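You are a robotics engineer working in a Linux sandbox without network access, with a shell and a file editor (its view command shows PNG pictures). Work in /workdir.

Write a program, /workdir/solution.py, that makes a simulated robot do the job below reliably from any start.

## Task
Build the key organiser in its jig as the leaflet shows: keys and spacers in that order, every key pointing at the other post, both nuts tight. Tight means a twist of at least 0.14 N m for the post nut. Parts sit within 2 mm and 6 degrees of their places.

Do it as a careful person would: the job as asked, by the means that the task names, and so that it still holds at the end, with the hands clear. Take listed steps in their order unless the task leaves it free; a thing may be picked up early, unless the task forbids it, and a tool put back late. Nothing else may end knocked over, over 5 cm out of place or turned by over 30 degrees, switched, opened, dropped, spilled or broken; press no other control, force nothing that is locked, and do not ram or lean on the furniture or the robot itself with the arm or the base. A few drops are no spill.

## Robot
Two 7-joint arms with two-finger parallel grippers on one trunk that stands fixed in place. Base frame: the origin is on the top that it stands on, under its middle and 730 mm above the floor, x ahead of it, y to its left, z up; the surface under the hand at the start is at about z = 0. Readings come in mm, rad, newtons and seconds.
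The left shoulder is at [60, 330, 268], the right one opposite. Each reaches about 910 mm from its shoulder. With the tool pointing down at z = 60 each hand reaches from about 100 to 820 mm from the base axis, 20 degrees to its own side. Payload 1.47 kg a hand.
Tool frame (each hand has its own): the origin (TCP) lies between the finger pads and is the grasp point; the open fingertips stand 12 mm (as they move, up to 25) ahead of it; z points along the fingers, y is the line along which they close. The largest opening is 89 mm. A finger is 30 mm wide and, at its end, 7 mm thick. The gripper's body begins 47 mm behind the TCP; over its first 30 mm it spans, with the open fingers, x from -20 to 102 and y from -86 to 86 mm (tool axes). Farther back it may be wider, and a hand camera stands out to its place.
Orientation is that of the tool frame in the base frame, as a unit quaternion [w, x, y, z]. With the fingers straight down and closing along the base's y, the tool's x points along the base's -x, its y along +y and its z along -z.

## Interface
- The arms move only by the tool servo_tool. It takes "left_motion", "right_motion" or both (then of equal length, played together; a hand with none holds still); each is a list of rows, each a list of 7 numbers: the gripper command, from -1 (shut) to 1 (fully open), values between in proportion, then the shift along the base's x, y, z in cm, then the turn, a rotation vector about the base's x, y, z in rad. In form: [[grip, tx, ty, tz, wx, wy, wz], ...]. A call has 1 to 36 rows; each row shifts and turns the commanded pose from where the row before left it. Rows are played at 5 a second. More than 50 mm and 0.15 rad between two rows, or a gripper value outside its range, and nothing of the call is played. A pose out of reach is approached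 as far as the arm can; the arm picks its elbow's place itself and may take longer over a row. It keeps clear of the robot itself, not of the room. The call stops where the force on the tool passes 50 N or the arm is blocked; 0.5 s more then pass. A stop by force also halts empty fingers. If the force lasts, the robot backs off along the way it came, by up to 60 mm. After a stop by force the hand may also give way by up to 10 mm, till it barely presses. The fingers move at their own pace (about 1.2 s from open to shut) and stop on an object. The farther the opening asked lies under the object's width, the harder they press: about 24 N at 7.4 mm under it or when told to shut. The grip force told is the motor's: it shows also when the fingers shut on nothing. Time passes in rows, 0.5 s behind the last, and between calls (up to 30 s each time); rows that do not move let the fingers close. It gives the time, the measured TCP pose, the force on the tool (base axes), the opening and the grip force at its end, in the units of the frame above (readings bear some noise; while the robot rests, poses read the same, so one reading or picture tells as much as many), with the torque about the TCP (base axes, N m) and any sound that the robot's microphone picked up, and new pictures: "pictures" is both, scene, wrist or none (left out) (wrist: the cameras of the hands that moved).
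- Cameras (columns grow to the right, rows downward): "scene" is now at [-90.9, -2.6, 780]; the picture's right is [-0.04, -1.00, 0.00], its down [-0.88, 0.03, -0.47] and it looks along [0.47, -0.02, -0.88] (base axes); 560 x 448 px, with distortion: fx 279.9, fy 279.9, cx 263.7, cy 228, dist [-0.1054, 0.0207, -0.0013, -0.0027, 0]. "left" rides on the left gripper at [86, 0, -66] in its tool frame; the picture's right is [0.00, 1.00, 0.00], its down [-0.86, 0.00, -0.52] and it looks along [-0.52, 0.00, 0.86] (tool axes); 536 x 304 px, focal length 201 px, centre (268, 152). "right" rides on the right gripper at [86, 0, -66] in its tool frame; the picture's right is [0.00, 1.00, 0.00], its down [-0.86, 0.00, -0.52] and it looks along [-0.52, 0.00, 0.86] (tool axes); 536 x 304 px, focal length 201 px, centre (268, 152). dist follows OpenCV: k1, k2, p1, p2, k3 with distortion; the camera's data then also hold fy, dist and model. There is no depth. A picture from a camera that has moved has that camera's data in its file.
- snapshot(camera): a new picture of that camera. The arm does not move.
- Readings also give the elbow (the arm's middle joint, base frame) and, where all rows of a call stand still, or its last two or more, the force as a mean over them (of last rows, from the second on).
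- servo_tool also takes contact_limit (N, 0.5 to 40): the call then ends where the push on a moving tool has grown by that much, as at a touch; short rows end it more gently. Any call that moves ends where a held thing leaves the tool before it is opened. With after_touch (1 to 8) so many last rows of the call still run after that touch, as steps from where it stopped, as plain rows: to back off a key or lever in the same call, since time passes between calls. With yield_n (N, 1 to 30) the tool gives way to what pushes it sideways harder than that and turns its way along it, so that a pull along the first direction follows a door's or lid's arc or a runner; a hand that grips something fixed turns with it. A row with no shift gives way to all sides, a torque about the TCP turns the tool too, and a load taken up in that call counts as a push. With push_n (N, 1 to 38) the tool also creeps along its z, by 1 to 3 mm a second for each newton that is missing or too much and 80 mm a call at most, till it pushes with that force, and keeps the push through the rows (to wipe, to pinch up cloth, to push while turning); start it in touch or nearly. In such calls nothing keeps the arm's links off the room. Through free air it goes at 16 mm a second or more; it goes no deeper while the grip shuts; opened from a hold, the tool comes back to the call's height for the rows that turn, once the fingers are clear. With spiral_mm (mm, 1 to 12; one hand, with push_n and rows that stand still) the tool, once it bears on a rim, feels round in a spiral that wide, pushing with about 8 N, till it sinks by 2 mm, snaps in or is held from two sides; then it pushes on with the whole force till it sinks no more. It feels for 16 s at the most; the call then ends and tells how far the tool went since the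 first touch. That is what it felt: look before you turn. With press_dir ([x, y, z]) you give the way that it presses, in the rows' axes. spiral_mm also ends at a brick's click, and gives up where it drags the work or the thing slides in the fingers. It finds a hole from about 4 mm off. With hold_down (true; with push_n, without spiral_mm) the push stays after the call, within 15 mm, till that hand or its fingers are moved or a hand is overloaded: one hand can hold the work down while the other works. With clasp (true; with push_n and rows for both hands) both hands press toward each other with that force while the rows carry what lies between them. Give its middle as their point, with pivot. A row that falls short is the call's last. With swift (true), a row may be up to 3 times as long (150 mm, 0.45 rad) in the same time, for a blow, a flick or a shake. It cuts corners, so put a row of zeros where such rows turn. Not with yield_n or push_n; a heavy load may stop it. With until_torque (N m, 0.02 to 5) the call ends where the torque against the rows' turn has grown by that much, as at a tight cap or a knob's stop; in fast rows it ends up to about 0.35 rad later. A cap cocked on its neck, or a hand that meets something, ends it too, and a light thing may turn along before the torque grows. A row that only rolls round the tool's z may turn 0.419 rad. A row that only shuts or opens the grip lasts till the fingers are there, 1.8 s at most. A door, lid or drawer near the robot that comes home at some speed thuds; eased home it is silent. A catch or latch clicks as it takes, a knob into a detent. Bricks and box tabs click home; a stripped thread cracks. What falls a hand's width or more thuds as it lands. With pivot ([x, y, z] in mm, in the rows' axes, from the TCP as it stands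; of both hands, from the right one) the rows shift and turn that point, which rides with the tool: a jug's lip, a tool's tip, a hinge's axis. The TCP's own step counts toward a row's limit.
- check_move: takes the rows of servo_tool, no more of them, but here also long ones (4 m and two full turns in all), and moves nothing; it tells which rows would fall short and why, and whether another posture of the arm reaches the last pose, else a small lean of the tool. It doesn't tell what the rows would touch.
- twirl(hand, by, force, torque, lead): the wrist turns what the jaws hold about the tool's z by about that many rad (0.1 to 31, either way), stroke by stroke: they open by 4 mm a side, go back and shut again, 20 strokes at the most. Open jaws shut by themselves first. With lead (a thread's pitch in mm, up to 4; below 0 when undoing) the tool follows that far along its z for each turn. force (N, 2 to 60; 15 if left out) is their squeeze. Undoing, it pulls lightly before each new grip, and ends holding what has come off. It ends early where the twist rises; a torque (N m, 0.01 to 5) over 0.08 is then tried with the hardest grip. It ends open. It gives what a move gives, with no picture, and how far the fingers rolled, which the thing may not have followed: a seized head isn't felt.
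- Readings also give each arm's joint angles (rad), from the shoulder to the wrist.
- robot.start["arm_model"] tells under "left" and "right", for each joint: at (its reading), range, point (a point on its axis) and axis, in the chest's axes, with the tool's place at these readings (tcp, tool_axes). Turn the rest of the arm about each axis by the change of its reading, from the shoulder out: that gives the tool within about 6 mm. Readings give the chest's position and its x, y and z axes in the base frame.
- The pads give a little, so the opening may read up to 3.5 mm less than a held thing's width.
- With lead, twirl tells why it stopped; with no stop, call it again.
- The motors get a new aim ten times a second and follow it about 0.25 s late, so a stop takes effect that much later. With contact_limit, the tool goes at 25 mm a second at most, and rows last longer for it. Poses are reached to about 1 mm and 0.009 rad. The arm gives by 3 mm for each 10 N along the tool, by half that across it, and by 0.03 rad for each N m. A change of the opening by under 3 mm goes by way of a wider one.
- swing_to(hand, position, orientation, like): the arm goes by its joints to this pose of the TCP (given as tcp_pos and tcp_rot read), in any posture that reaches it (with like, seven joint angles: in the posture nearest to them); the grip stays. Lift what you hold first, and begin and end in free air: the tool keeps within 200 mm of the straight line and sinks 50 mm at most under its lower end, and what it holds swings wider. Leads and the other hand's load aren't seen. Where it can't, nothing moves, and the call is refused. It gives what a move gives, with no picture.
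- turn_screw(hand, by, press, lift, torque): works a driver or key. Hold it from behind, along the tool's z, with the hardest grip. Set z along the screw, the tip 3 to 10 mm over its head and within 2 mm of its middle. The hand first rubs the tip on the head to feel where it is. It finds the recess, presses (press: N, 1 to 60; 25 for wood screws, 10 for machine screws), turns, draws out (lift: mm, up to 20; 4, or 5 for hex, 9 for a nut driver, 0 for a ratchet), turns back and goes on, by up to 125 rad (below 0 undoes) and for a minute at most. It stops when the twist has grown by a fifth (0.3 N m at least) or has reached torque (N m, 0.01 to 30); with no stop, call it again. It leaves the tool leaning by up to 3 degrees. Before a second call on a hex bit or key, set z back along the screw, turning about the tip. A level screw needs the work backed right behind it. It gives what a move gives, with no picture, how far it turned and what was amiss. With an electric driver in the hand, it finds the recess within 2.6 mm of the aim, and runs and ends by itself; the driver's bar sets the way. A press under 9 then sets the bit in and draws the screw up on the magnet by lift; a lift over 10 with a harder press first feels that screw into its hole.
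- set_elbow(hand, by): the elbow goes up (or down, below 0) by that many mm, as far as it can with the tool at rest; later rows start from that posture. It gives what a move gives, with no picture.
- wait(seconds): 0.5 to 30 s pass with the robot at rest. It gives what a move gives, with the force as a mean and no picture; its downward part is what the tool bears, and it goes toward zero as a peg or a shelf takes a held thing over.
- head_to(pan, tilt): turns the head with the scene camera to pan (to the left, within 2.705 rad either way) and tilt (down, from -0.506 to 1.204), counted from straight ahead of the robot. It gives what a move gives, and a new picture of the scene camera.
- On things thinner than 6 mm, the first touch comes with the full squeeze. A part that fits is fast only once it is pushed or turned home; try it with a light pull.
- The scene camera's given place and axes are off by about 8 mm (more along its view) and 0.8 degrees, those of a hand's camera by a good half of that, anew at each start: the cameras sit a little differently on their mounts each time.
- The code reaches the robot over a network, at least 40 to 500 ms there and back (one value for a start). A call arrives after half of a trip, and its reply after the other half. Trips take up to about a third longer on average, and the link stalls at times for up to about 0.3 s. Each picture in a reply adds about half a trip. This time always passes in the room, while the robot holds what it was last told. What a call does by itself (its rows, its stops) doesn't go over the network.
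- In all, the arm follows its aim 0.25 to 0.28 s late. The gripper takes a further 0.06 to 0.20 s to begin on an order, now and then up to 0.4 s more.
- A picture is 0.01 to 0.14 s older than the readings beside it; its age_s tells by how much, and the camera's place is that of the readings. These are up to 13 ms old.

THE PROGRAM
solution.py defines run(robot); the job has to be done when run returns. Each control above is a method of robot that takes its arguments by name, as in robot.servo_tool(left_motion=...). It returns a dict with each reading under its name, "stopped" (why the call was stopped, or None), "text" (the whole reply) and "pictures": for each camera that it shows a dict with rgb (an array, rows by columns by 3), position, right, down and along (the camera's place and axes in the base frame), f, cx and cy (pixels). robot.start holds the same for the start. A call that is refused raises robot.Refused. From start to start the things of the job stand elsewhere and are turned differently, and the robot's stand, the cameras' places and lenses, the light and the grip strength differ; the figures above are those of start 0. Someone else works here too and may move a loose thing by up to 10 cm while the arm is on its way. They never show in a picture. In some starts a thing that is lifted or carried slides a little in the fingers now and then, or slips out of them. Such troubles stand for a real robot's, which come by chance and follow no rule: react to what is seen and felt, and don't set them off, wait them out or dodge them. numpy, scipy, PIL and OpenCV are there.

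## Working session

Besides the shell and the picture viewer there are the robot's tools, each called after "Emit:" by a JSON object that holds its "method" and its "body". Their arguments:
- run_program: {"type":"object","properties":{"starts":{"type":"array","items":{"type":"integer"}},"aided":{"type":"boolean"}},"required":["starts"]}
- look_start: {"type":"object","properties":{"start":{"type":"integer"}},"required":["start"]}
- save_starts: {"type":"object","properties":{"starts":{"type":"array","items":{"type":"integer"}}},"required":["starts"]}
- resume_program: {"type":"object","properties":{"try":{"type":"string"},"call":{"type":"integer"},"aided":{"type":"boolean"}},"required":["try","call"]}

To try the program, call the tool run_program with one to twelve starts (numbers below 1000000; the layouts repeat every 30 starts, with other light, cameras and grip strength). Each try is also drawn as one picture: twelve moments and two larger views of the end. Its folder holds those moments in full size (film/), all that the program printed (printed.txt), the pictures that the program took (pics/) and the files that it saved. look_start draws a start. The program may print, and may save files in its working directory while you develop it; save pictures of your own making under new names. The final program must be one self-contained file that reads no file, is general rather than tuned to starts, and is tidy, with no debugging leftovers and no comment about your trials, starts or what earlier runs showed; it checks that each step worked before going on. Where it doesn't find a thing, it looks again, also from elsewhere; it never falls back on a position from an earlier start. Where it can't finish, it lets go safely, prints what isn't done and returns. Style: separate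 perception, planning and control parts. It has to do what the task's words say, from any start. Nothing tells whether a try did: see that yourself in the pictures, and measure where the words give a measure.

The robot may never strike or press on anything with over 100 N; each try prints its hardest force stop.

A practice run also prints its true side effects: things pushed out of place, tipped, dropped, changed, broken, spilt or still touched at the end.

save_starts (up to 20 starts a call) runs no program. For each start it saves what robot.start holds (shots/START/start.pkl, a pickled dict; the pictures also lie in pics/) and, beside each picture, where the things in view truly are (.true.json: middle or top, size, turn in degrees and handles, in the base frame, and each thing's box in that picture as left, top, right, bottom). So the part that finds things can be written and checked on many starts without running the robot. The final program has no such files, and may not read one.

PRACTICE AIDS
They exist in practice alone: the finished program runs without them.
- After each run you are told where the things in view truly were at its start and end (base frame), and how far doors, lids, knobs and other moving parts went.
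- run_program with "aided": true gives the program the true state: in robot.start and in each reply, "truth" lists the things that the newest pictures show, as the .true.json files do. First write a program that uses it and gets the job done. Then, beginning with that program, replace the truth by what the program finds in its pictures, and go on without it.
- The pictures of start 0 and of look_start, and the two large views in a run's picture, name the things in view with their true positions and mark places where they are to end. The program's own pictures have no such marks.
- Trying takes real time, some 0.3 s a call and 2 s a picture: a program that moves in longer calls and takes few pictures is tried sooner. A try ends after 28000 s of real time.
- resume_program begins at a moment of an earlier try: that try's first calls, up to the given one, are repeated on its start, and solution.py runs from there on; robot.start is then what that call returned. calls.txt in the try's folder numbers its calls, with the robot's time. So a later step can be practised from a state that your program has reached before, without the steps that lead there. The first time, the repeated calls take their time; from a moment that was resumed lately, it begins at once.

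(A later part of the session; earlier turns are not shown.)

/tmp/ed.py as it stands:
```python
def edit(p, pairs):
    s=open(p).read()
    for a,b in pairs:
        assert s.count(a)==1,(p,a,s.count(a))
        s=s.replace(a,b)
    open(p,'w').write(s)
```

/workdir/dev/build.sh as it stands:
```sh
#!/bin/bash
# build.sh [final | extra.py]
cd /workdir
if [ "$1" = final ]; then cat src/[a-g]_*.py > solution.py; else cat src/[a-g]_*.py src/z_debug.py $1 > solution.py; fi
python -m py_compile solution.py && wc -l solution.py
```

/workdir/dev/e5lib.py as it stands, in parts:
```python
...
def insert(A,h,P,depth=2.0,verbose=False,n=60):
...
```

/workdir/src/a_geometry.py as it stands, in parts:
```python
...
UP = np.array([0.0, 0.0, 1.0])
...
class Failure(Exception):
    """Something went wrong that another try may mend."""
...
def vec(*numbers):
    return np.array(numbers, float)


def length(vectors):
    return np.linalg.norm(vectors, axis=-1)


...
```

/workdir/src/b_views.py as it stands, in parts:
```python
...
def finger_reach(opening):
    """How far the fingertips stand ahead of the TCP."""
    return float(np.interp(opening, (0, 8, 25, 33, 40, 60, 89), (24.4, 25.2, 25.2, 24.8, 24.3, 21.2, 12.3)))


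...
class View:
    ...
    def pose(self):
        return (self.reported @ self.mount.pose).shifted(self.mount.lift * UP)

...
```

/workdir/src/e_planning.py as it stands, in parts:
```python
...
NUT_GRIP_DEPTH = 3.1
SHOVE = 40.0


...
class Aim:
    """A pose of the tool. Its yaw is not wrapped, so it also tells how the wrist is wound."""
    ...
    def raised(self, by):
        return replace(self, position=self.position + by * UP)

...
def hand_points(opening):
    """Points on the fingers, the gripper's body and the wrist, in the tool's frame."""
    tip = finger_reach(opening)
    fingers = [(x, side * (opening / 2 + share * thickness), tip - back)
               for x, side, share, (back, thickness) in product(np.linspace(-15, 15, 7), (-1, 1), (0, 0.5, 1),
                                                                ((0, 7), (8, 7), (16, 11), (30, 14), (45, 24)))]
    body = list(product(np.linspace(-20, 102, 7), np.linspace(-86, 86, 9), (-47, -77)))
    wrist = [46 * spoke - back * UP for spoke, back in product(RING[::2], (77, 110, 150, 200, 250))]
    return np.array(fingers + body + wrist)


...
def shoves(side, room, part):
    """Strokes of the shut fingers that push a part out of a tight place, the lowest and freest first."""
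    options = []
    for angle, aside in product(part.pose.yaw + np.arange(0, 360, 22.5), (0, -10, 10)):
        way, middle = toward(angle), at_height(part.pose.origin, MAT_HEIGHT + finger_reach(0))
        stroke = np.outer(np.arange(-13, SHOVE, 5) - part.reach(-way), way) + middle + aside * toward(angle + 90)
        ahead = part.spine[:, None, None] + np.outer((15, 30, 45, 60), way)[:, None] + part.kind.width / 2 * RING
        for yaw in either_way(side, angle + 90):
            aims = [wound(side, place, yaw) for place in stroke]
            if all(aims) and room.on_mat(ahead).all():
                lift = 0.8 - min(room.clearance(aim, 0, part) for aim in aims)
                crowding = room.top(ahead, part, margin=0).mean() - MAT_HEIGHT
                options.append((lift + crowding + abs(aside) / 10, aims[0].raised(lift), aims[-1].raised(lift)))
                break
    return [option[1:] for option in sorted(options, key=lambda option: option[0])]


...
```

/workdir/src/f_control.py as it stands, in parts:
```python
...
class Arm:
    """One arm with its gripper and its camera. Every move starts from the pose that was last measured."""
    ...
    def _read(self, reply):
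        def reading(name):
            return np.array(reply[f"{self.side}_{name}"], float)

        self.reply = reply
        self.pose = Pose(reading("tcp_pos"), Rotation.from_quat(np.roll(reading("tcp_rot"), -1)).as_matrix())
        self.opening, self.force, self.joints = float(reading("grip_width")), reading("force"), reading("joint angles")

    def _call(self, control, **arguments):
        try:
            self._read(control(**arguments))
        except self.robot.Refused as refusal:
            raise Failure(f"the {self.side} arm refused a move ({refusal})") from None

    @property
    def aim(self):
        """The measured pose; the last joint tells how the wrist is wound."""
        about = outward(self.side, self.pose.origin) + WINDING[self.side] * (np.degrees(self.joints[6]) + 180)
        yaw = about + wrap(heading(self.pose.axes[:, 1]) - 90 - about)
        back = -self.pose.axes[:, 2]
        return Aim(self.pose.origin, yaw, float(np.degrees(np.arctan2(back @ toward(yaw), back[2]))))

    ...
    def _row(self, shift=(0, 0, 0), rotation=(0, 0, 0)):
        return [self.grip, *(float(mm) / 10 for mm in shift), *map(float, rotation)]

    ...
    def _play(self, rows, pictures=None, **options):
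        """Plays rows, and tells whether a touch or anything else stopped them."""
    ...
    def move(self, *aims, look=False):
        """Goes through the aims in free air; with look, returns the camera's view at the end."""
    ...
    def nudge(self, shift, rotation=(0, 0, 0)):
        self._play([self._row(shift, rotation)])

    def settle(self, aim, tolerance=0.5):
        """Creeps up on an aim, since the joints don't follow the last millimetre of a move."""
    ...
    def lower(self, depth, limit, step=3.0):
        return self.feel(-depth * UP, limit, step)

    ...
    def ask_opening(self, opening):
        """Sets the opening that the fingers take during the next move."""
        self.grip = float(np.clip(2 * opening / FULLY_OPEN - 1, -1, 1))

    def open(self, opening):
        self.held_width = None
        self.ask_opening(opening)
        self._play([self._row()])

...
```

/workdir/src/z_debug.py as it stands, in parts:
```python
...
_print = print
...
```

View /workdir/runs/023_start152/film.png

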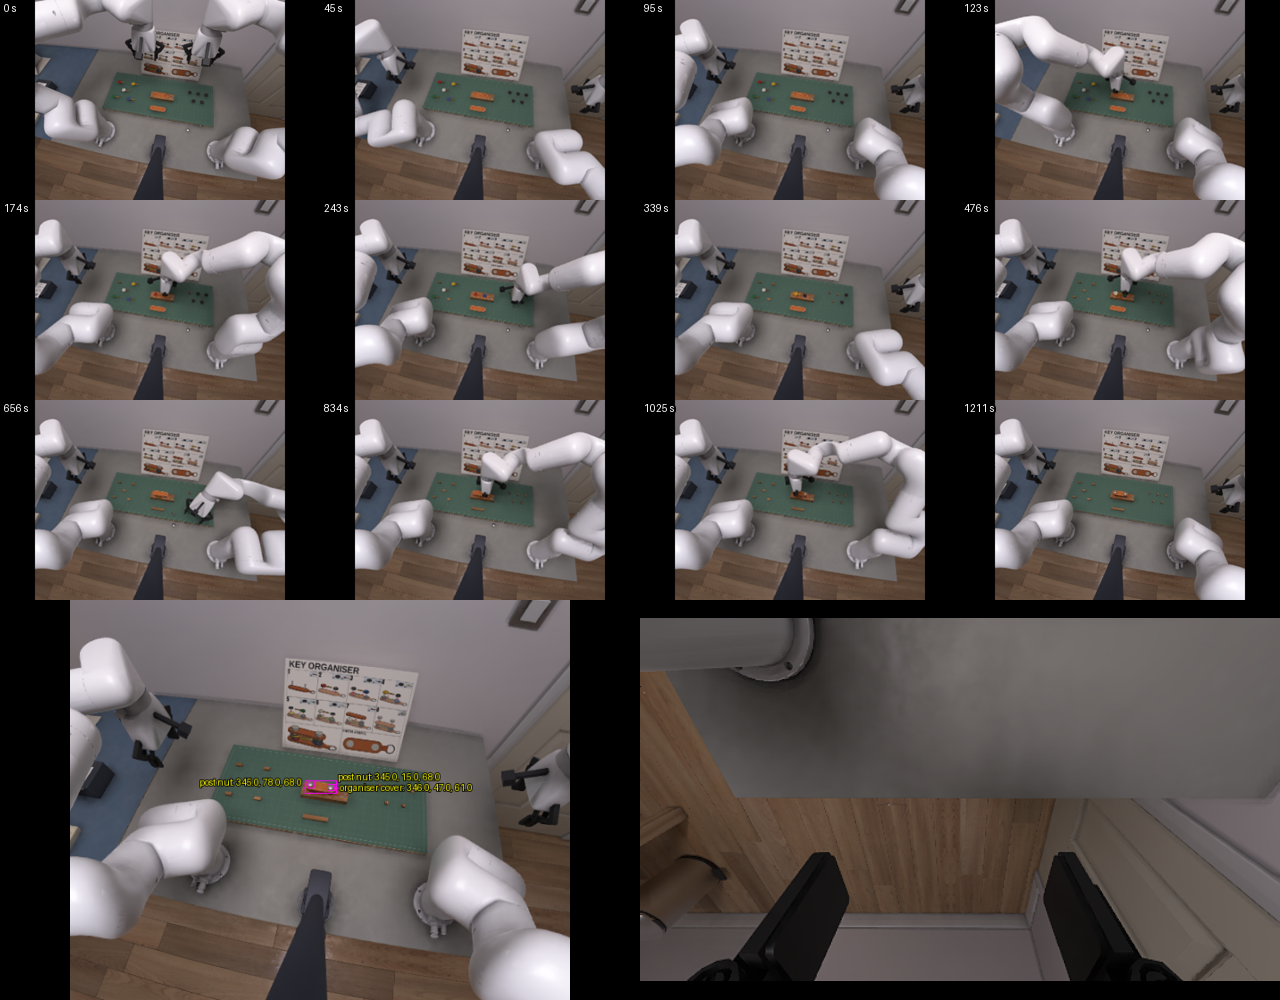

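```bash
cd /workdir; head -3 runs/023_start150/calls.txt; awk '{print}' runs/023_start150/calls.txt | grep -n "" | awk -F'[ :]+' '{print}' | grep -E " (58[0-9]|6[0-4][0-9])\.[0-9] s| (58[0-9]|6[0-4][0-9]) s" | cut -c1-250 | head -20; echo; grep -E " (56[5-9]|57[0-4]|88[3-9]|89[0-2])(\.[0-9])? s" runs/023_start152/calls.txt | cut -c1-250
```

```text
1 4.2 s servo_tool
2 7.3 s servo_tool
3 7.5 s check_move
457:457 580.5 s servo_tool
458:458 581.3 s servo_tool
459:459 582.1 s servo_tool
460:460 582.9 s servo_tool
461:461 639.6 s servo_tool
462:462 640.6 s servo_tool
463:463 640.7 s check_move
464:464 644.7 s servo_tool
465:465 645.7 s check_move
466:466 647.7 s servo_tool
467:467 647.9 s check_move

451 565.3 s servo_tool
452 566.4 s check_move
453 569.9 s servo_tool
454 570.7 s servo_tool
455 572.6 s servo_tool
456 573.6 s servo_tool
457 573.7 s check_move
575 883.2 s servo_tool
576 884.4 s check_move
577 887.7 s servo_tool
578 889.5 s servo_tool
579 890.5 s servo_tool
580 890.7 s check_move
```

```bash
cd /workdir; grep -l "broke the call" runs/*/log.txt runs/*/printed.txt; grep -c "force on the tool passed" runs/*/log.txt | grep -v ":0"; for s in $(seq 150 161); do echo "$s: $(grep _twirl runs/023_start$s/log.txt | grep -o '([0-9]*s)' | tr -d '()' | tr '\n' ' ')"; done
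```

```text
runs/023_start150/log.txt
runs/023_start150/printed.txt
runs/023_start152/log.txt:1
150: 18s 60s 35s 59s 60s 35s 15s 14s 
151: 62s 60s 25s 62s 60s 32s 14s 15s 
152: 61s 60s 35s 61s 69s 24s 9s 21s 20s 14s 
153: 62s 60s 26s 61s 77s 10s 13s 10s 21s 
154: 61s 60s 32s 61s 59s 35s 17s 15s 
155: 62s 59s 33s 62s 60s 32s 15s 15s 
156: 62s 61s 24s 62s 79s 14s 14s 
157: 62s 60s 33s 62s 60s 34s 15s 14s 
158: 62s 79s 62s 70s 21s 10s 13s 10s 20s 
159: 61s 70s 25s 63s 46s 40s 38s 14s 17s 
160: 63s 60s 26s 62s 60s 33s 17s 17s 
161: 62s 59s 24s 61s 60s 25s 17s 16s 
```

```bash
cd /workdir; cat dev/lib.py; cat src/b_views.py | head -90; grep -n "finger_reach" -A4 src/b_views.py src/c_outlines.py | head -30
```

```text
import glob,pickle,sys
import numpy as np
np.set_printoptions(suppress=True,precision=2,linewidth=200)
def load(parts='abcdefg'):
    src=''.join(open(f).read() for f in sorted(glob.glob('/workdir/src/[%s]_*.py'%parts)))
    src=src.replace('    rim, score, floor = max(fits,','    globals()["LAST"]=[f[1] for f in fits]\n    rim, score, floor = max(fits,')
    import types
    m=types.ModuleType('sol'); sys.modules['sol']=m; exec(compile(src,'sol','exec'),m.__dict__); return m
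def calib(S,P,side,tags=('survey','cal','jig')):
    mt=S.Mount(); Q=[p for p in P if p['side']==side]
    V=[S.View(p,mt,S.Pose(*p['tcp']),p.get('opening',89)) for p in Q]
    for v,p in zip(V,Q): v.tag=p.get('tag'); v.truth=p.get('truth')
    W=[v for v in V if v.tag in tags]
    C=S.Calibration(mt,S.find_mat(W[:1],[0]))
    for v in W: C.add(v)
    C.finish(); return C,V
def overlay(S,v,shape,pose,size=60,k=5,gain=.7,centre=None):
    import cv2
    c=v.project(pose.origin if centre is None else centre); c=np.round(c)
    im=cv2.getRectSubPix(v.rgb,(size,size),(float(c[0])-.5,float(c[1])-.5)); o=c-size/2
    im=(255*(im.clip(0,255)/255)**gain).astype(np.uint8)[...,::-1]; im=cv2.resize(im,None,fx=k,fy=k,interpolation=cv2.INTER_CUBIC)
    if shape is not None:
      for u in v.project(S.visible_edges(shape,pose,v.pose.origin)[0]):
        cv2.circle(im,tuple(int(round(a)) for a in (u-o+.5)*k-.5),1,(0,255,255),-1)
    return im[::-1,::-1].copy()
def loadrun(S,name):
    d=glob.glob('/workdir/runs/'+name)[0]; out=[]
    with open(glob.glob(d+'/**/pics.pkl',recursive=True)[0],'rb') as f:
        while True:
            try: p=pickle.load(f)
            except Exception: break
            m=S.Mount(); m.pose=S.Pose(*p['mount']); m.lift=p.get('lift',0); v=S.View(p,m,S.Pose(*p['tcp']),p['opening']); v.p=p; v.truth=p['truth']; v.id=len(out); out.append(v)
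    return out
def roomof(S,v):
    r=S.Room(S.Pose(*v.p['mat'])); r.jig=S.Pose(*v.p['jig']); return r


# ======================================================================================
# Perception: pictures, the mat and the cameras' mounts
# ======================================================================================

CAMERA_IN_TOOL = vec(86, 0, -66)
MAT_TINT = vec(0.835, 1.15, 1.04)


def finger_reach(opening):
    """How far the fingertips stand ahead of the TCP."""
    return float(np.interp(opening, (0, 8, 25, 33, 40, 60, 89), (24.4, 25.2, 25.2, 24.8, 24.3, 21.2, 12.3)))


def remap(image, pixels, interpolation=cv2.INTER_LINEAR):
    """The image's values at pixels given in an array of any shape."""
    flat = pixels.reshape(-1, 2).astype(np.float32)
    padded = np.concatenate([flat, np.zeros((-len(flat) % 1024, 2), np.float32)]).reshape(-1, 1024, 2)
    if not len(padded):
        return np.zeros(pixels.shape[:-1] + image.shape[2:], image.dtype)
    values = cv2.remap(image, padded, None, interpolation, borderMode=cv2.BORDER_CONSTANT)
    return values.reshape(-1, *image.shape[2:])[:len(flat)].reshape(pixels.shape[:-1] + image.shape[2:])


class Mount:
    """How a camera truly sits, against the place that it reports: in its own frame, and in height."""

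    def __init__(self):
        self.pose, self.lift = Pose(), 0.0


class View:
    """One picture, with the geometry to look up points of the room in it."""

    def __init__(self, picture, mount=None, tool=None, opening=None):
        self.rgb = picture["rgb"].astype(np.float32)
        left, _, right = np.linalg.svd(np.stack([picture[axis] for axis in ("right", "down", "along")], axis=1))
        self.reported = Pose(picture["position"], left @ right)
        self.focal = vec(picture["f"], picture.get("fy", picture["f"]))
        self.middle = vec(picture["cx"], picture["cy"]) - 0.5
        self.distortion = picture.get("dist")
        self.mount = mount or Mount()
        self.tool, self.opening = tool, opening
        self.smooth = cv2.GaussianBlur(self.rgb, (0, 0), 0.8)
        red, green, blue = np.moveaxis(self.smooth, -1, 0)
        self.green = ((green > 1.15 * red) & (green > 0.95 * blue) & (green > 18)).astype(np.float32)
        self.clear = self._clear_of_fingers()
        on_mat = self.green * self.clear > 0
        self.mat_colour = np.median(self.rgb[on_mat], axis=0) if on_mat.sum() > 500 else vec(65, 92, 80)

    @property
    def pose(self):
        return (self.reported @ self.mount.pose).shifted(self.mount.lift * UP)

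    @cached_property
    def tones(self):
        """The picture with the mat's own hue damped, so that shadows on it count for little."""
        hue = unit(self.mat_colour)
        return (self.rgb - 0.7 * (self.rgb @ hue)[..., None] * hue).astype(np.float32)

    def hsv(self, colours):
        """Hue, saturation and value of colours, with the light's own cast and strength taken from the mat."""
        balanced = (colours * MAT_TINT / self.mat_colour).astype(np.float32)
        return np.moveaxis(cv2.cvtColor(balanced.reshape(-1, 1, 3), cv2.COLOR_RGB2HSV).reshape(colours.shape), -1, 0)

    @cached_property
    def stuffs(self):
        """Masks of what looks like brass, leather and bare grey. Brass may glare till it is white."""
        hue, saturation, value = self.hsv(self.smooth)
        masks = {"brass": (hue > 35) & (hue < 80) & (saturation > 0.25) | (value > 2.05) & (hue > 35),
                 "leather": (hue > 14) & (hue < 29) & (saturation > 0.45), "grey": saturation < 0.16}
        return {name: mask * self.clear for name, mask in masks.items()}

    def shows(self, stuff, points):
        return remap(self.stuffs[stuff], self.project(points))

    @cached_property
    def slopes(self):
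        """The squares and the product of the tones' slopes along the rows and the columns."""
        down, right = np.gradient(cv2.GaussianBlur(self.tones, (0, 0), 0.9), axis=(0, 1))
        return np.stack([(a * b).sum(axis=2) for a, b in ((right, right), (right, down), (down, down))], axis=2)

    def project(self, points):
        local = self.pose.local(points)
        flat = local[..., :2] / np.maximum(local[..., 2:], 1.0)
        if self.distortion is not None:
            square = np.minimum(np.sum(flat * flat, axis=-1, keepdims=True), 3.0)
            flat = flat * (1 + self.distortion[0] * square + self.distortion[1] * square ** 2)
        return np.where(local[..., 2:] > 1, np.clip(flat, -10, 10) * self.focal + self.middle, -1000.0)
src/b_views.py:11:def finger_reach(opening):
src/b_views.py-12-    """How far the fingertips stand ahead of the TCP."""
src/b_views.py-13-    return float(np.interp(opening, (0, 8, 25, 33, 40, 60, 89), (24.4, 25.2, 25.2, 24.8, 24.3, 21.2, 12.3)))
src/b_views.py-14-
src/b_views.py-15-
--
src/b_views.py:110:            inner, tip = self.opening / 2 - 2, finger_reach(self.opening)
src/b_views.py-111-            for side in (-1, 1):
src/b_views.py-112-                corners = [(x, side * y, tip + z) for x in (-17, 17)
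src/b_views.py-113-                           for y, z in ((inner, 3), (inner + 14, 3), (inner, -70), (inner + 44, -70))]
src/b_views.py-114-                hull = cv2.convexHull(self.project(self.tool.place(corners)).round().astype(np.int32))
```

```bash
cd /workdir; cat > dev/x_probe.py <<'EOF'

def run(robot):
    a = Arm(robot, 'right'); a.ask_opening(a.opening)
    _print('pose', a.pose.origin, a.aim.yaw, a.aim.pitch, 'opening', a.opening, 'joints', a.joints, 'elbow', robot.start['right_elbow'])
    r = robot.wait(seconds=0.5); _print(r['text'][:1500])
    for i in range(18):
        a._play([a._row((0, 0, -1.0)), a._row(), a._row(), a._row()])
        _print(a.pose.origin, a.force, a.reply['right_ft_torque'], a.reply['stopped'])
        if length(a.force) > 12: break
    r = robot.servo_tool(right_motion=[a._row()], pictures='both')
    _print([(t['name'], t.get('centre'), t.get('size')) for t in r['truth']])
    a.nudge(10 * UP)
EOF
dev/build.sh dev/x_probe.py
```

```text
1945 solution.py
```

Emit:
{"method": "resume_program", "body": {"try": "runs/023_start152", "call": 577, "aided": true}}

```text
start 152: the program ran to its end; ended at 911 s after 18 calls; force stops 0; side effects: none; picture: runs/024_start152/film.png
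truly, at the start (base frame, mm): house key middle [410.0, 328.0, 25.0], turned -90.0 degrees; key spacer middle [410.0, -144.0, 25.0], turned -90.0 degrees; house key middle [290.0, 228.0, 25.0], turned -90.0 degrees; key spacer middle [410.0, -199.0, 25.0], turned -90.0 degrees; house key middle [410.0, 228.0, 25.0], turned -90.0 degrees; key spacer middle [410.0, -254.0, 25.0], turned -90.0 degrees; house key middle [290.0, 328.0, 25.0], turned -90.0 degrees; key spacer middle [350.0, -171.0, 25.0], turned -90.0 degrees; house key middle [350.0, 278.0, 25.0], turned -90.0 degrees; key spacer middle [350.0, -226.0, 25.0], turned -90.0 degrees; organiser cover middle [255.0, 46.0, 25.0], turned -90.0 degrees; post nut middle [160.0, -153.0, 5.0], turned -165.0 degrees; post nut middle [194.0, -224.0, 10.0], turned 90.0 degrees; organiser back middle [345.0, 29.0, 52.0], turned -90.0 degrees; key organiser work board middle [350.0, 46.0, 19.0], turned -90.0 degrees; key organiser leaflet middle [625.0, 8.0, 133.0], turned -89.0 degrees
truly, at the end (base frame, mm): house key middle [344.0, 60.0, 41.0], turned -89.0 degrees; key spacer middle [345.0, 14.0, 41.0], turned -90.0 degrees; house key middle [345.0, 32.0, 45.0], turned 90.0 degrees; key spacer middle [345.0, 14.0, 49.0], turned -91.0 degrees; house key middle [345.0, 61.0, 49.0], turned -88.0 degrees; key spacer middle [345.0, 14.0, 57.0], turned -90.0 degrees; house key middle [345.0, 32.0, 53.0], turned 90.0 degrees; key spacer middle [344.0, 79.0, 45.0], turned -90.0 degrees; house key middle [345.0, 60.0, 57.0], turned -88.0 degrees; key spacer middle [344.0, 78.0, 53.0], turned -88.0 degrees; organiser cover middle [345.0, 47.0, 61.0], turned -90.0 degrees; post nut middle [174.0, -67.0, 5.0], turned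 -151.0 degrees; post nut middle [345.0, 14.0, 68.0], turned 12.0 degrees; organiser back middle [345.0, 29.0, 51.0], turned -90.0 degrees; key organiser work board middle [350.0, 46.0, 19.0], turned -90.0 degrees; key organiser leaflet middle [625.0, 8.0, 133.0], turned -89.0 degrees
3, 0.1, 0.4]
left_mean force: [-0.24, 0.24, -0.12]
left_ft_torque: [0.0, 0.02, -0.04]
left_grip_width: 88.4
left_finger_force: 0.1
left_joint angles: [-0.349, -0.862, -0.126, 2.655, -0.103, 1.344, -1.977]
left_elbow: [-121.2, 273.0, 498.4]
right_tcp_pos: [174.3, -66.0, 42.9]
right_tcp_rot: [-0.001, 0.706, 0.708, 0.0]
right_force: [-0.7, 0.1, -1.3]
right_mean force: [0.18, 0.11, 0.14]
right_ft_torque: [0.01, -0.01, 0.0]
right_grip_width: 31.5
right_finger_force: 0.1
right_joint angles: [2.222, -0.436, -1.227, 2.843, -0.78, 0.6, 0.14]
right_elbow: [164.6, -384.5, 540.8]
chest position: [-0.1, -0.1, 268.0]
chest axes: [[1.0, 0.0, 0.0], [0.0, 1.0, 0.0], [0.0, 0.0, 1.0]]
head pan, tilt: [0.183, 1.073]
[174.7 -67.   42. ] [0.5 0.7 0.3] [0.0, -0.04, -0.02] None
[174.6 -67.   40.9] [ 0.1  0.8 -1. ] [0.01, 0.02, 0.0] None
[174.6 -67.   40.9] [ 0.  -0.5 -0.3] [-0.02, 0.02, -0.02] None
[174.6 -66.9  39.6] [-0.3  0.4  0. ] [-0.03, 0.05, -0.02] None
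[174.7 -66.9  38.5] [-0.5 -0.3  0. ] [-0.01, 0.0, -0.01] None
[174.7 -66.9  37.5] [ 0.5  0.6 -0.4] [0.02, 0.01, -0.03] None
[174.6 -66.7  36.4] [ 0.   0.  -0.8] [0.0, -0.03, -0.02] None
[174.5 -66.7  35.4] [ 0.8  0.9 -0.2] [0.02, -0.04, 0.02] None
[174.5 -66.6  34.3] [ 0.7  0.1 -0.1] [-0.02, 0.01, 0.01] None
[174.3 -65.8  33.3] [ 0.  -0.1 -0.6] [0.01, -0.02, 0.04] None
[174.6 -66.9  32.4] [0.5 0.2 1.2] [0.01, 0.0, -0.01] None
[174.6 -66.9  32. ] [-1.1 -2.2  3.7] [-0.07, -0.14, -0.04] None
[174.7 -66.9  32. ] [-0.2 -1.8  3.7] [-0.06, -0.11, -0.06] None
[174.7 -66.8  31.9] [-2.2 -4.2  8.4] [-0.06, -0.25, -0.08] None
[174.5 -66.5  31.9] [-2.  -5.8 13.7] [-0.08, -0.35, -0.13] None
[('house key', [344.0, 60.0, 41.0], [55.0, 25.0, 4.0]), ('key spacer', [345.0, 14.0, 41.0], [24.0, 23.0, 4.0]), ('house key', [345.0, 32.0, 45.0], [55.0, 25.0, 4.0]), ('key spacer', [345.0, 14.0, 49.0], [24.0, 23.0, 4.0]), ('house key', [345.0, 61.0, 49.0], [55.0, 25.0, 4.0]), ('key spacer', [345.0, 14.0, 57.0], [24.0, 23.0, 4.0]), ('house key', [345.0, 32.0, 53.0], [55.0, 25.0, 4.0]), ('key spacer', [344.0, 79.0, 45.0], [24.0, 23.0, 4.0]), ('house key', [345.0, 60.0, 57.0], [55.0, 25.0, 4.0]), ('key spacer', [344.0, 78.0, 53.0], [24.0, 23.0, 4.0]), ('organiser cover', [345.0, 47.0, 61.0], [100.0, 32.0, 4.0]), ('post nut', [174.0, -67.0, 5.0], [20.0, 19.0, 10.0]), ('post nut', [345.0, 14.0, 68.0], [20.0, 19.0, 10.0]), ('organiser back', [345.0, 29.0, 51.0], [134.0, 32.0, 35.0]), ('key organiser work board', [350.0, 46.0, 19.0], [700.0, 300.0, 38.0])]
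```

```bash
cd /workdir; cat > dev/x_probe.py <<'EOF'

def run(robot):
    a = Arm(robot, 'right'); a.ask_opening(a.opening)
    a.move(a.aim.raised(20))
    for opening, ts in ((31.5, (6, 7, 7.5, 8, 9, 10, 11, 12, 13, 14, 16)), (20, (7, 8, 10, 12, 14)), (45, (7, 8, 10, 12, 14))):
        a.open(opening)
        for t in ts:
            aim = Aim(vec(200 - t - a.opening / 2, -10, 16.5 + finger_reach(a.opening)), -90.0)
            a.move(aim.raised(3)); a.settle(aim, 0.3)
            hit = a.lower(15.5, 3, step=0.8)
            _print('open %.1f t %.1f hit %d  edge is %.1f behind the tip' % (a.opening, 200 - a.pose.origin[0] - a.opening / 2, hit, 15 - (a.pose.origin[2] - finger_reach(a.opening))), a.force)
            a.move(aim.raised(3))
EOF
dev/build.sh dev/x_probe.py
```

```text
1945 solution.py
```

Emit:
{"method": "resume_program", "body": {"try": "runs/023_start152", "call": 577, "aided": true}}

```text
start 152: the program ran to its end; ended at 1096 s after 195 calls; force stops 0; side effects: none; picture: runs/025_start152/film.png
truly, at the start (base frame, mm): house key middle [410.0, 328.0, 25.0], turned -90.0 degrees; key spacer middle [410.0, -144.0, 25.0], turned -90.0 degrees; house key middle [290.0, 228.0, 25.0], turned -90.0 degrees; key spacer middle [410.0, -199.0, 25.0], turned -90.0 degrees; house key middle [410.0, 228.0, 25.0], turned -90.0 degrees; key spacer middle [410.0, -254.0, 25.0], turned -90.0 degrees; house key middle [290.0, 328.0, 25.0], turned -90.0 degrees; key spacer middle [350.0, -171.0, 25.0], turned -90.0 degrees; house key middle [350.0, 278.0, 25.0], turned -90.0 degrees; key spacer middle [350.0, -226.0, 25.0], turned -90.0 degrees; organiser cover middle [255.0, 46.0, 25.0], turned -90.0 degrees; post nut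 middle [160.0, -153.0, 5.0], turned -165.0 degrees; post nut middle [194.0, -224.0, 10.0], turned 90.0 degrees; organiser back middle [345.0, 29.0, 52.0], turned -90.0 degrees; key organiser work board middle [350.0, 46.0, 19.0], turned -90.0 degrees; key organiser leaflet middle [625.0, 8.0, 133.0], turned -89.0 degrees
truly, at the end (base frame, mm): organiser cover middle [345.0, 47.0, 61.0], turned -90.0 degrees; post nut middle [174.0, -67.0, 5.0], turned -151.0 degrees; organiser back middle [345.0, 29.0, 51.0], turned -90.0 degrees; key organiser work board middle [350.0, 46.0, 19.0], turned -90.0 degrees
open 31.5 t 5.3 hit 1  edge is 0.3 behind the tip [-0.3 -0.5  0.7]
open 31.5 t 6.7 hit 1  edge is 0.7 behind the tip [ 0.5 -0.6  0.5]
open 31.5 t 7.9 hit 1  edge is 7.7 behind the tip [-0.9  0.4  1.4]
open 31.5 t 8.3 hit 1  edge is 8.2 behind the tip [ 0.4 -0.1  0.1]
open 31.5 t 8.6 hit 1  edge is 7.8 behind the tip [-0.4 -0.1  0.1]
open 31.5 t 9.8 hit 1  edge is 8.1 behind the tip [-0.1  0.3 -0.2]
open 31.3 t 12.0 hit 1  edge is 7.9 behind the tip [-2.3 -2.3  4.4]
open 31.7 t 12.3 hit 1  edge is 8.0 behind the tip [-0.4 -0.3  0.9]
open 31.7 t 12.7 hit 1  edge is 8.0 behind the tip [0.1 0.6 1.1]
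open 31.7 t 13.7 hit 1  edge is 8.1 behind the tip [ 0.9 -0.6  0. ]
open 31.7 t 16.0 hit 0  edge is 14.5 behind the tip [-0.3  0.  -0.1]
open 19.7 t 7.1 hit 1  edge is 1.4 behind the tip [-0.2  0.5  0.6]
open 19.7 t 8.2 hit 1  edge is 7.8 behind the tip [-0.3  1.   0.5]
open 19.7 t 9.7 hit 1  edge is 7.8 behind the tip [-0.7 -0.5  0.2]
open 19.7 t 11.3 hit 1  edge is 7.8 behind the tip [-0.7  0.4  1.9]
open 19.7 t 14.3 hit 0  edge is 14.0 behind the tip [-0.7  0.6  0.6]
open 44.4 t 7.1 hit 1  edge is 1.6 behind the tip [-0.6 -0.4  1.4]
open 44.6 t 8.2 hit 1  edge is 7.9 behind the tip [-0.5  0.9  0.3]
open 44.9 t 10.1 hit 1  edge is 7.5 behind the tip [ 0.5  0.3 -0.2]
open 44.9 t 11.7 hit 1  edge is 7.7 behind the tip [-0.9  1.5  0.4]
open 44.3 t 14.5 hit 0  edge is 14.3 behind the tip [0.3 1.1 0.3]
```

```bash
cd /workdir; cat > dev/x_probe.py <<'EOF'

def run(robot):
    a = Arm(robot, 'right'); a.ask_opening(a.opening)
    a.move(a.aim.raised(80))
    for opening, ts in ((31.5, (10, 13, 15, 16, 17, 18, 20, 22, 24, 26)),):
        a.open(opening)
        for t in ts:
            aim = Aim(vec(329.3 - t - a.opening / 2, 47, 64.5 + finger_reach(a.opening)), -90.0)
            a.move(aim.raised(3)); a.settle(aim, 0.3)
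            hit = a.lower(46, 3, step=1.5)
            _print('open %.1f t %.1f hit %d  edge is %.1f behind the tip' % (a.opening, 329.3 - a.pose.origin[0] - a.opening / 2, hit, 62.5 - (a.pose.origin[2] - finger_reach(a.opening))), a.force)
            a.move(aim.raised(3))
    # the width of the finger: edge of the board along the tool's x
    a.move(a.aim.raised(30)); a.move(Aim(vec(180, 0, 110), -90.0), Aim(vec(180, 0, 110), 0.0))
    for t in (12, 14, 15, 16, 17, 19):
        aim = Aim(vec(200 - t, 0, 16.5 + finger_reach(a.opening)), 0.0)
        a.move(aim.raised(3)); a.settle(aim, 0.3)
        hit = a.lower(15.5, 3, step=0.8)
        _print('half width %.1f hit %d  edge is %.1f behind the tip' % (200 - a.pose.origin[0], hit, 15 - (a.pose.origin[2] - finger_reach(a.opening))), a.force)
        a.move(aim.raised(3))
EOF
dev/build.sh dev/x_probe.py
```

```text
1953 solution.py
```

Emit:
{"method": "resume_program", "body": {"try": "runs/023_start152", "call": 577, "aided": true}}

```text
start 152: the program ran to its end; ended at 1069 s after 147 calls; force stops 0; side effects: none; picture: runs/026_start152/film.png
truly, at the start (base frame, mm): house key middle [410.0, 328.0, 25.0], turned -90.0 degrees; key spacer middle [410.0, -144.0, 25.0], turned -90.0 degrees; house key middle [290.0, 228.0, 25.0], turned -90.0 degrees; key spacer middle [410.0, -199.0, 25.0], turned -90.0 degrees; house key middle [410.0, 228.0, 25.0], turned -90.0 degrees; key spacer middle [410.0, -254.0, 25.0], turned -90.0 degrees; house key middle [290.0, 328.0, 25.0], turned -90.0 degrees; key spacer middle [350.0, -171.0, 25.0], turned -90.0 degrees; house key middle [350.0, 278.0, 25.0], turned -90.0 degrees; key spacer middle [350.0, -226.0, 25.0], turned -90.0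 degrees; organiser cover middle [255.0, 46.0, 25.0], turned -90.0 degrees; post nut middle [160.0, -153.0, 5.0], turned -165.0 degrees; post nut middle [194.0, -224.0, 10.0], turned 90.0 degrees; organiser back middle [345.0, 29.0, 52.0], turned -90.0 degrees; key organiser work board middle [350.0, 46.0, 19.0], turned -90.0 degrees; key organiser leaflet middle [625.0, 8.0, 133.0], turned -89.0 degrees
truly, at the end (base frame, mm): organiser cover middle [345.0, 47.0, 61.0], turned -90.0 degrees; post nut middle [174.0, -67.0, 5.0], turned -151.0 degrees; organiser back middle [345.0, 29.0, 51.0], turned -90.0 degrees; key organiser work board middle [350.0, 46.0, 19.0], turned -90.0 degrees; key organiser leaflet middle [625.0, 8.0, 133.0], turned -89.0 degrees
open 31.5 t 10.4 hit 1  edge is 7.9 behind the tip [ 0.4 -0.4  0. ]
open 31.5 t 12.9 hit 1  edge is 7.8 behind the tip [ 0.1 -0.1  2.1]
open 31.5 t 15.4 hit 1  edge is 25.0 behind the tip [-0.1  0.5 -0.1]
open 31.5 t 16.6 hit 1  edge is 31.9 behind the tip [-1.3 -0.4  0.3]
open 31.5 t 16.9 hit 1  edge is 31.7 behind the tip [-0.2 -0.2  0.5]
open 31.5 t 18.1 hit 1  edge is 31.8 behind the tip [-0.4  0.1  0. ]
open 31.5 t 19.2 hit 1  edge is 31.8 behind the tip [0.5 0.4 0.7]
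open 31.5 t 21.4 hit 1  edge is 32.1 behind the tip [ 0.7  0.1 -0.1]
open 31.5 t 24.1 hit 0  edge is 43.8 behind the tip [ 0.3 -0.1  0.1]
open 31.5 t 25.4 hit 0  edge is 44.2 behind the tip [-0.5  0.  -0.4]
half width 12.0 hit 1  edge is 0.1 behind the tip [0.3 0.2 0.9]
half width 14.4 hit 1  edge is 0.1 behind the tip [-0.2 -0.5  1. ]
half width 15.4 hit 0  edge is 14.1 behind the tip [-0.1  0.1 -0.1]
half width 16.4 hit 0  edge is 14.0 behind the tip [ 0.1 -0.1  1. ]
half width 17.2 hit 0  edge is 14.6 behind the tip [ 0.6  0.5 -0.6]
half width 19.2 hit 0  edge is 14.2 behind the tip [-0.6 -0.1  0.5]
```

```bash
cd /workdir; python - <<'EOF'
import sys; sys.path.insert(0,'/tmp')
from ed import edit
edit('src/e_planning.py', [("""    fingers = [(x, side * (opening / 2 + share * thickness), tip - back)
               for x, side, share, (back, thickness) in product(np.linspace(-15, 15, 7), (-1, 1), (0, 0.5, 1),
                                                                ((0, 7), (8, 7), (16, 11), (30, 14), (45, 24)))]
""","""    fingers = [(x, side * (opening / 2 + share * thickness), tip - back) for x, side, share, (back, thickness)
               in product(np.linspace(-15, 15, 7), (-1, 1), (0, 0.5, 1), FINGER_PROFILE)]
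"""),
("""SHOVE = 40.0
""","""SHOVES = (40.0, 80.0)

# A finger's thickness at distances behind its tip.
FINGER_PROFILE = ((0, 7), (7.8, 14), (16, 14), (25, 16), (35, 20), (45, 24))
""")])
edit('src/f_control.py', [("""        except self.robot.Refused as refusal:
            raise Failure(f"the {self.side} arm refused a move ({refusal})") from None
""","""        except self.robot.Refused as refusal:
            self._read(self.robot.wait(seconds=0.5))
            raise Failure(f"the {self.side} arm refused a move ({refusal})") from None
"""),
("""    def _call(self, control, **arguments):
        try:
""","""    def _call(self, control, **arguments):
        \"\"\"Runs a control and takes its readings. One that is broken off may have moved the arm all the same.\"\"\"
        try:
""")])
EOF
cat > dev/x_probe.py <<'EOF'

def run(robot):
    a = Arm(robot, 'right'); a.grip = -1
    _print(a.pose.origin, a.aim.yaw, a.joints, a.opening)
    for i in range(2):
        try:
            r = robot.twirl(hand='right', by=31, lead=0.7, torque=0.19, force=15); _print(r['text'][:600])
        except robot.Refused as e:
            _print('REFUSED', repr(e), vars(e))
            r = robot.wait(seconds=0.5)
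        a._read(r); _print(r['time'], a.pose.origin, a.aim.yaw, a.joints, a.opening, r['right_finger_force'], a.force)
EOF
sed -i 's/SHOVE, 5/SHOVES[0], 5/' src/e_planning.py; dev/build.sh dev/x_probe.py; cat dev/t_rec.py; cat dev/x_short.py
```

```text
1948 solution.py
import sys,time; sys.path.insert(0,'dev')
from lib import *
from itertools import islice
S=load()
def case(run,idx,kind,colour,stack,side):
    V=loadrun(S,run); 
    log=open(glob.glob('/workdir/runs/'+run+'/log.txt')[0]).read()
    import re
    ids=[int(x) for x in re.findall(r'find_parts #(\d+)',log)]
    first_meas=int(re.findall(r'measure_flat #(\d+)',log)[0])
    room=roomof(S,V[idx])
    for i in ids:
        if i<first_meas: room.update(V[i],S.find_parts(V[i],room))
    room.rests=[p for p in room.parts if p.kind is not S.NUT]
    # forget picked ones
    for m in re.finditer(r'measure_flat #(\d+) (.*?) \[\s*(\S+)\s+(\S+)',log):
        if int(m.group(1))<idx: room.forget(S.Part(S.KEY,'',S.Pose((float(m.group(3)),float(m.group(4)),0))))
    room.stack_height=stack
    room.update(V[idx],S.find_parts(V[idx],room))
    cand=[p for p in room.parts if p.kind is kind and p.colour==colour]
    g=min(cand,key=lambda p:p.distance(V[idx].pose.origin))
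    part=S.measure_flat(V[idx:idx+2],g)
    print('==',run,idx,part.name,part.pose.origin,round(part.pose.yaw),round(part.score,2),'jig-local',room.jig.local(part.pose.origin))
    t=time.time()
    for gr in islice(S.flat_grasps(side,room,part),4): print('  grasp',gr.aim.position,round(gr.aim.yaw),gr.width,gr.spare,gr.release_pitch,round(room.clearance(gr.aim,gr.width+gr.spare,part),1))
    print('  t',round(time.time()-t,1)); t=time.time()
    for a,b in S.shoves(side,room,part)[:3]: print('  shove',a.position,b.position,round(a.yaw))
    print('  t',round(time.time()-t,1)); t=time.time()
    print('  free',room.free_spots(side)[:24:3][:,:2].round().tolist(),round(time.time()-t,1))
case('014_start85',45,S.SPACER,'black',12,'right')
case('014_start66',56,S.KEY,'green',12,'left')
case('014_start71',42,S.KEY,'blue',4,'left')
case('014_start48',62,S.SPACER,'black',16,'right')
case('014_start50',76,S.COVER,'leather',20,'left')
case('014_start89',73,S.COVER,'leather',20,'left')
case('014_start63',52,S.KEY,'green',12,'left')

_init0 = Job.__init__
def _init(self, robot):
    _init0(self, robot)
    self.to_do = [self.to_do[0]] + self.to_do[-4:-2]
Job.__init__ = _init
def _screw_down(self, arm, seat):
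    arm.screw(9, 0.19)
    arm.open(NUT.width + 12)
    dbg('SHORT height', self.height_on_post(arm, NUT, seat))
Job.screw_down = _screw_down
```

Emit:
{"method": "resume_program", "body": {"try": "runs/023_start150", "call": 460, "aided": true}}

```text
start 150: the program ran to its end; ended at 704 s after 2 calls; force stops 0; side effects: none; picture: runs/027_start150/film.png
truly, at the start (base frame, mm): house key middle [410.0, 328.0, 25.0], turned -90.0 degrees; key spacer middle [410.0, -144.0, 25.0], turned -90.0 degrees; house key middle [290.0, 228.0, 25.0], turned -90.0 degrees; key spacer middle [410.0, -199.0, 25.0], turned -90.0 degrees; house key middle [410.0, 228.0, 25.0], turned -90.0 degrees; key spacer middle [410.0, -254.0, 25.0], turned -90.0 degrees; house key middle [290.0, 328.0, 25.0], turned -90.0 degrees; key spacer middle [350.0, -171.0, 25.0], turned -90.0 degrees; house key middle [350.0, 278.0, 25.0], turned -90.0 degrees; key spacer middle [350.0, -226.0, 25.0], turned -90.0 degrees; organiser cover middle [255.0, 46.0, 25.0], turned -90.0 degrees; post nut middle [301.0, -87.0, 20.0], turned -14.0 degrees; post nut middle [172.0, -214.0, 5.0], turned -161.0 degrees; organiser back middle [345.0, 29.0, 52.0], turned -90.0 degrees; key organiser leaflet middle [630.0, 54.0, 133.0], turned -91.0 degrees; key organiser work board middle [350.0, 46.0, 19.0], turned -90.0 degrees
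truly, at the end (base frame, mm): house key middle [346.0, 61.0, 41.0], turned -90.0 degrees; key spacer middle [344.0, 14.0, 41.0], turned -91.0 degrees; key spacer middle [345.0, 78.0, 53.0], turned -90.0 degrees; house key middle [346.0, 61.0, 49.0], turned -90.0 degrees; key spacer middle [344.0, 14.0, 49.0], turned -90.0 degrees; house key middle [345.0, 60.0, 57.0], turned -90.0 degrees; organiser cover middle [345.0, 46.0, 61.0], turned -90.0 degrees; post nut middle [345.0, 14.0, 68.0], turned 151.0 degrees; post nut middle [172.0, -214.0, 5.0], turned -161.0 degrees; organiser back middle [345.0, 29.0, 52.0], turned -91.0 degrees; key organiser work board middle [350.0, 46.0, 19.0], turned -90.0 degrees; key organiser leaflet middle [630.0, 54.0, 133.0], turned -91.0 degrees
[344.9  14.8  95.3] -90.08115479226875 [-0.18  0.26  1.07  2.3  -0.34  0.74 -0.44] 18.8
time: 644.2
left_tcp_pos: [269.8, 451.8, 249.9]
left_tcp_rot: [0.004, 0.708, -0.706, 0.0]
left_force: [0.4, 0.3, 0.2]
left_mean force: [-0.12, 0.12, -0.01]
left_ft_torque: [0.01, -0.04, -0.01]
left_grip_width: 88.9
left_finger_force: 0.1
left_joint angles: [-0.311, -0.852, -0.164, 2.646, -0.124, 1.349, -1.96]
left_elbow: [-120.6, 282.4, 500.1]
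right_tcp_pos: [344.2, 13.7, 93.2]
right_tcp_rot: [0.003, -0.635, 0.773, -0.004]
right_force: [-0.3, 0.5, -0.3]
right_mean force: [-0.05, 0.14, 0.06]
right_ft_torque: [0.0, 0.03, -0.01]
right_grip_width: 29.2
right_finger_force: 0.1
right_joint angles: [
644.2 [344.2  13.7  93.2] -281.19539107915506 [ 0.58  0.13  0.3   2.31 -0.07  0.7   2.71] 29.2 0.1 [-0.3  0.5 -0.3]
time: 703.7
left_tcp_pos: [269.8, 451.8, 249.9]
left_tcp_rot: [0.004, 0.708, -0.706, 0.0]
left_force: [0.7, 0.3, 0.0]
left_mean force: [-0.04, -0.17, 0.08]
left_ft_torque: [-0.02, 0.02, 0.01]
left_grip_width: 88.9
left_finger_force: 0.0
left_joint angles: [-0.309, -0.852, -0.166, 2.646, -0.126, 1.349, -1.958]
left_elbow: [-117.9, 281.1, 500.9]
right_tcp_pos: [344.2, 14.9, 91.4]
right_tcp_rot: [0.0, -0.631, 0.775, -0.004]
right_force: [0.5, 0.3, -0.4]
right_mean force: [-0.06, 0.1, 0.07]
right_ft_torque: [0.03, 0.02, 0.0]
right_grip_width: 29.2
right_finger_force: 0.0
right_joint angles: [0.654
703.7 [344.2  14.9  91.4] -281.6945838457482 [ 0.65  0.14  0.23  2.31 -0.06  0.7   2.71] 29.2 0.0 [ 0.5  0.3 -0.4]
```

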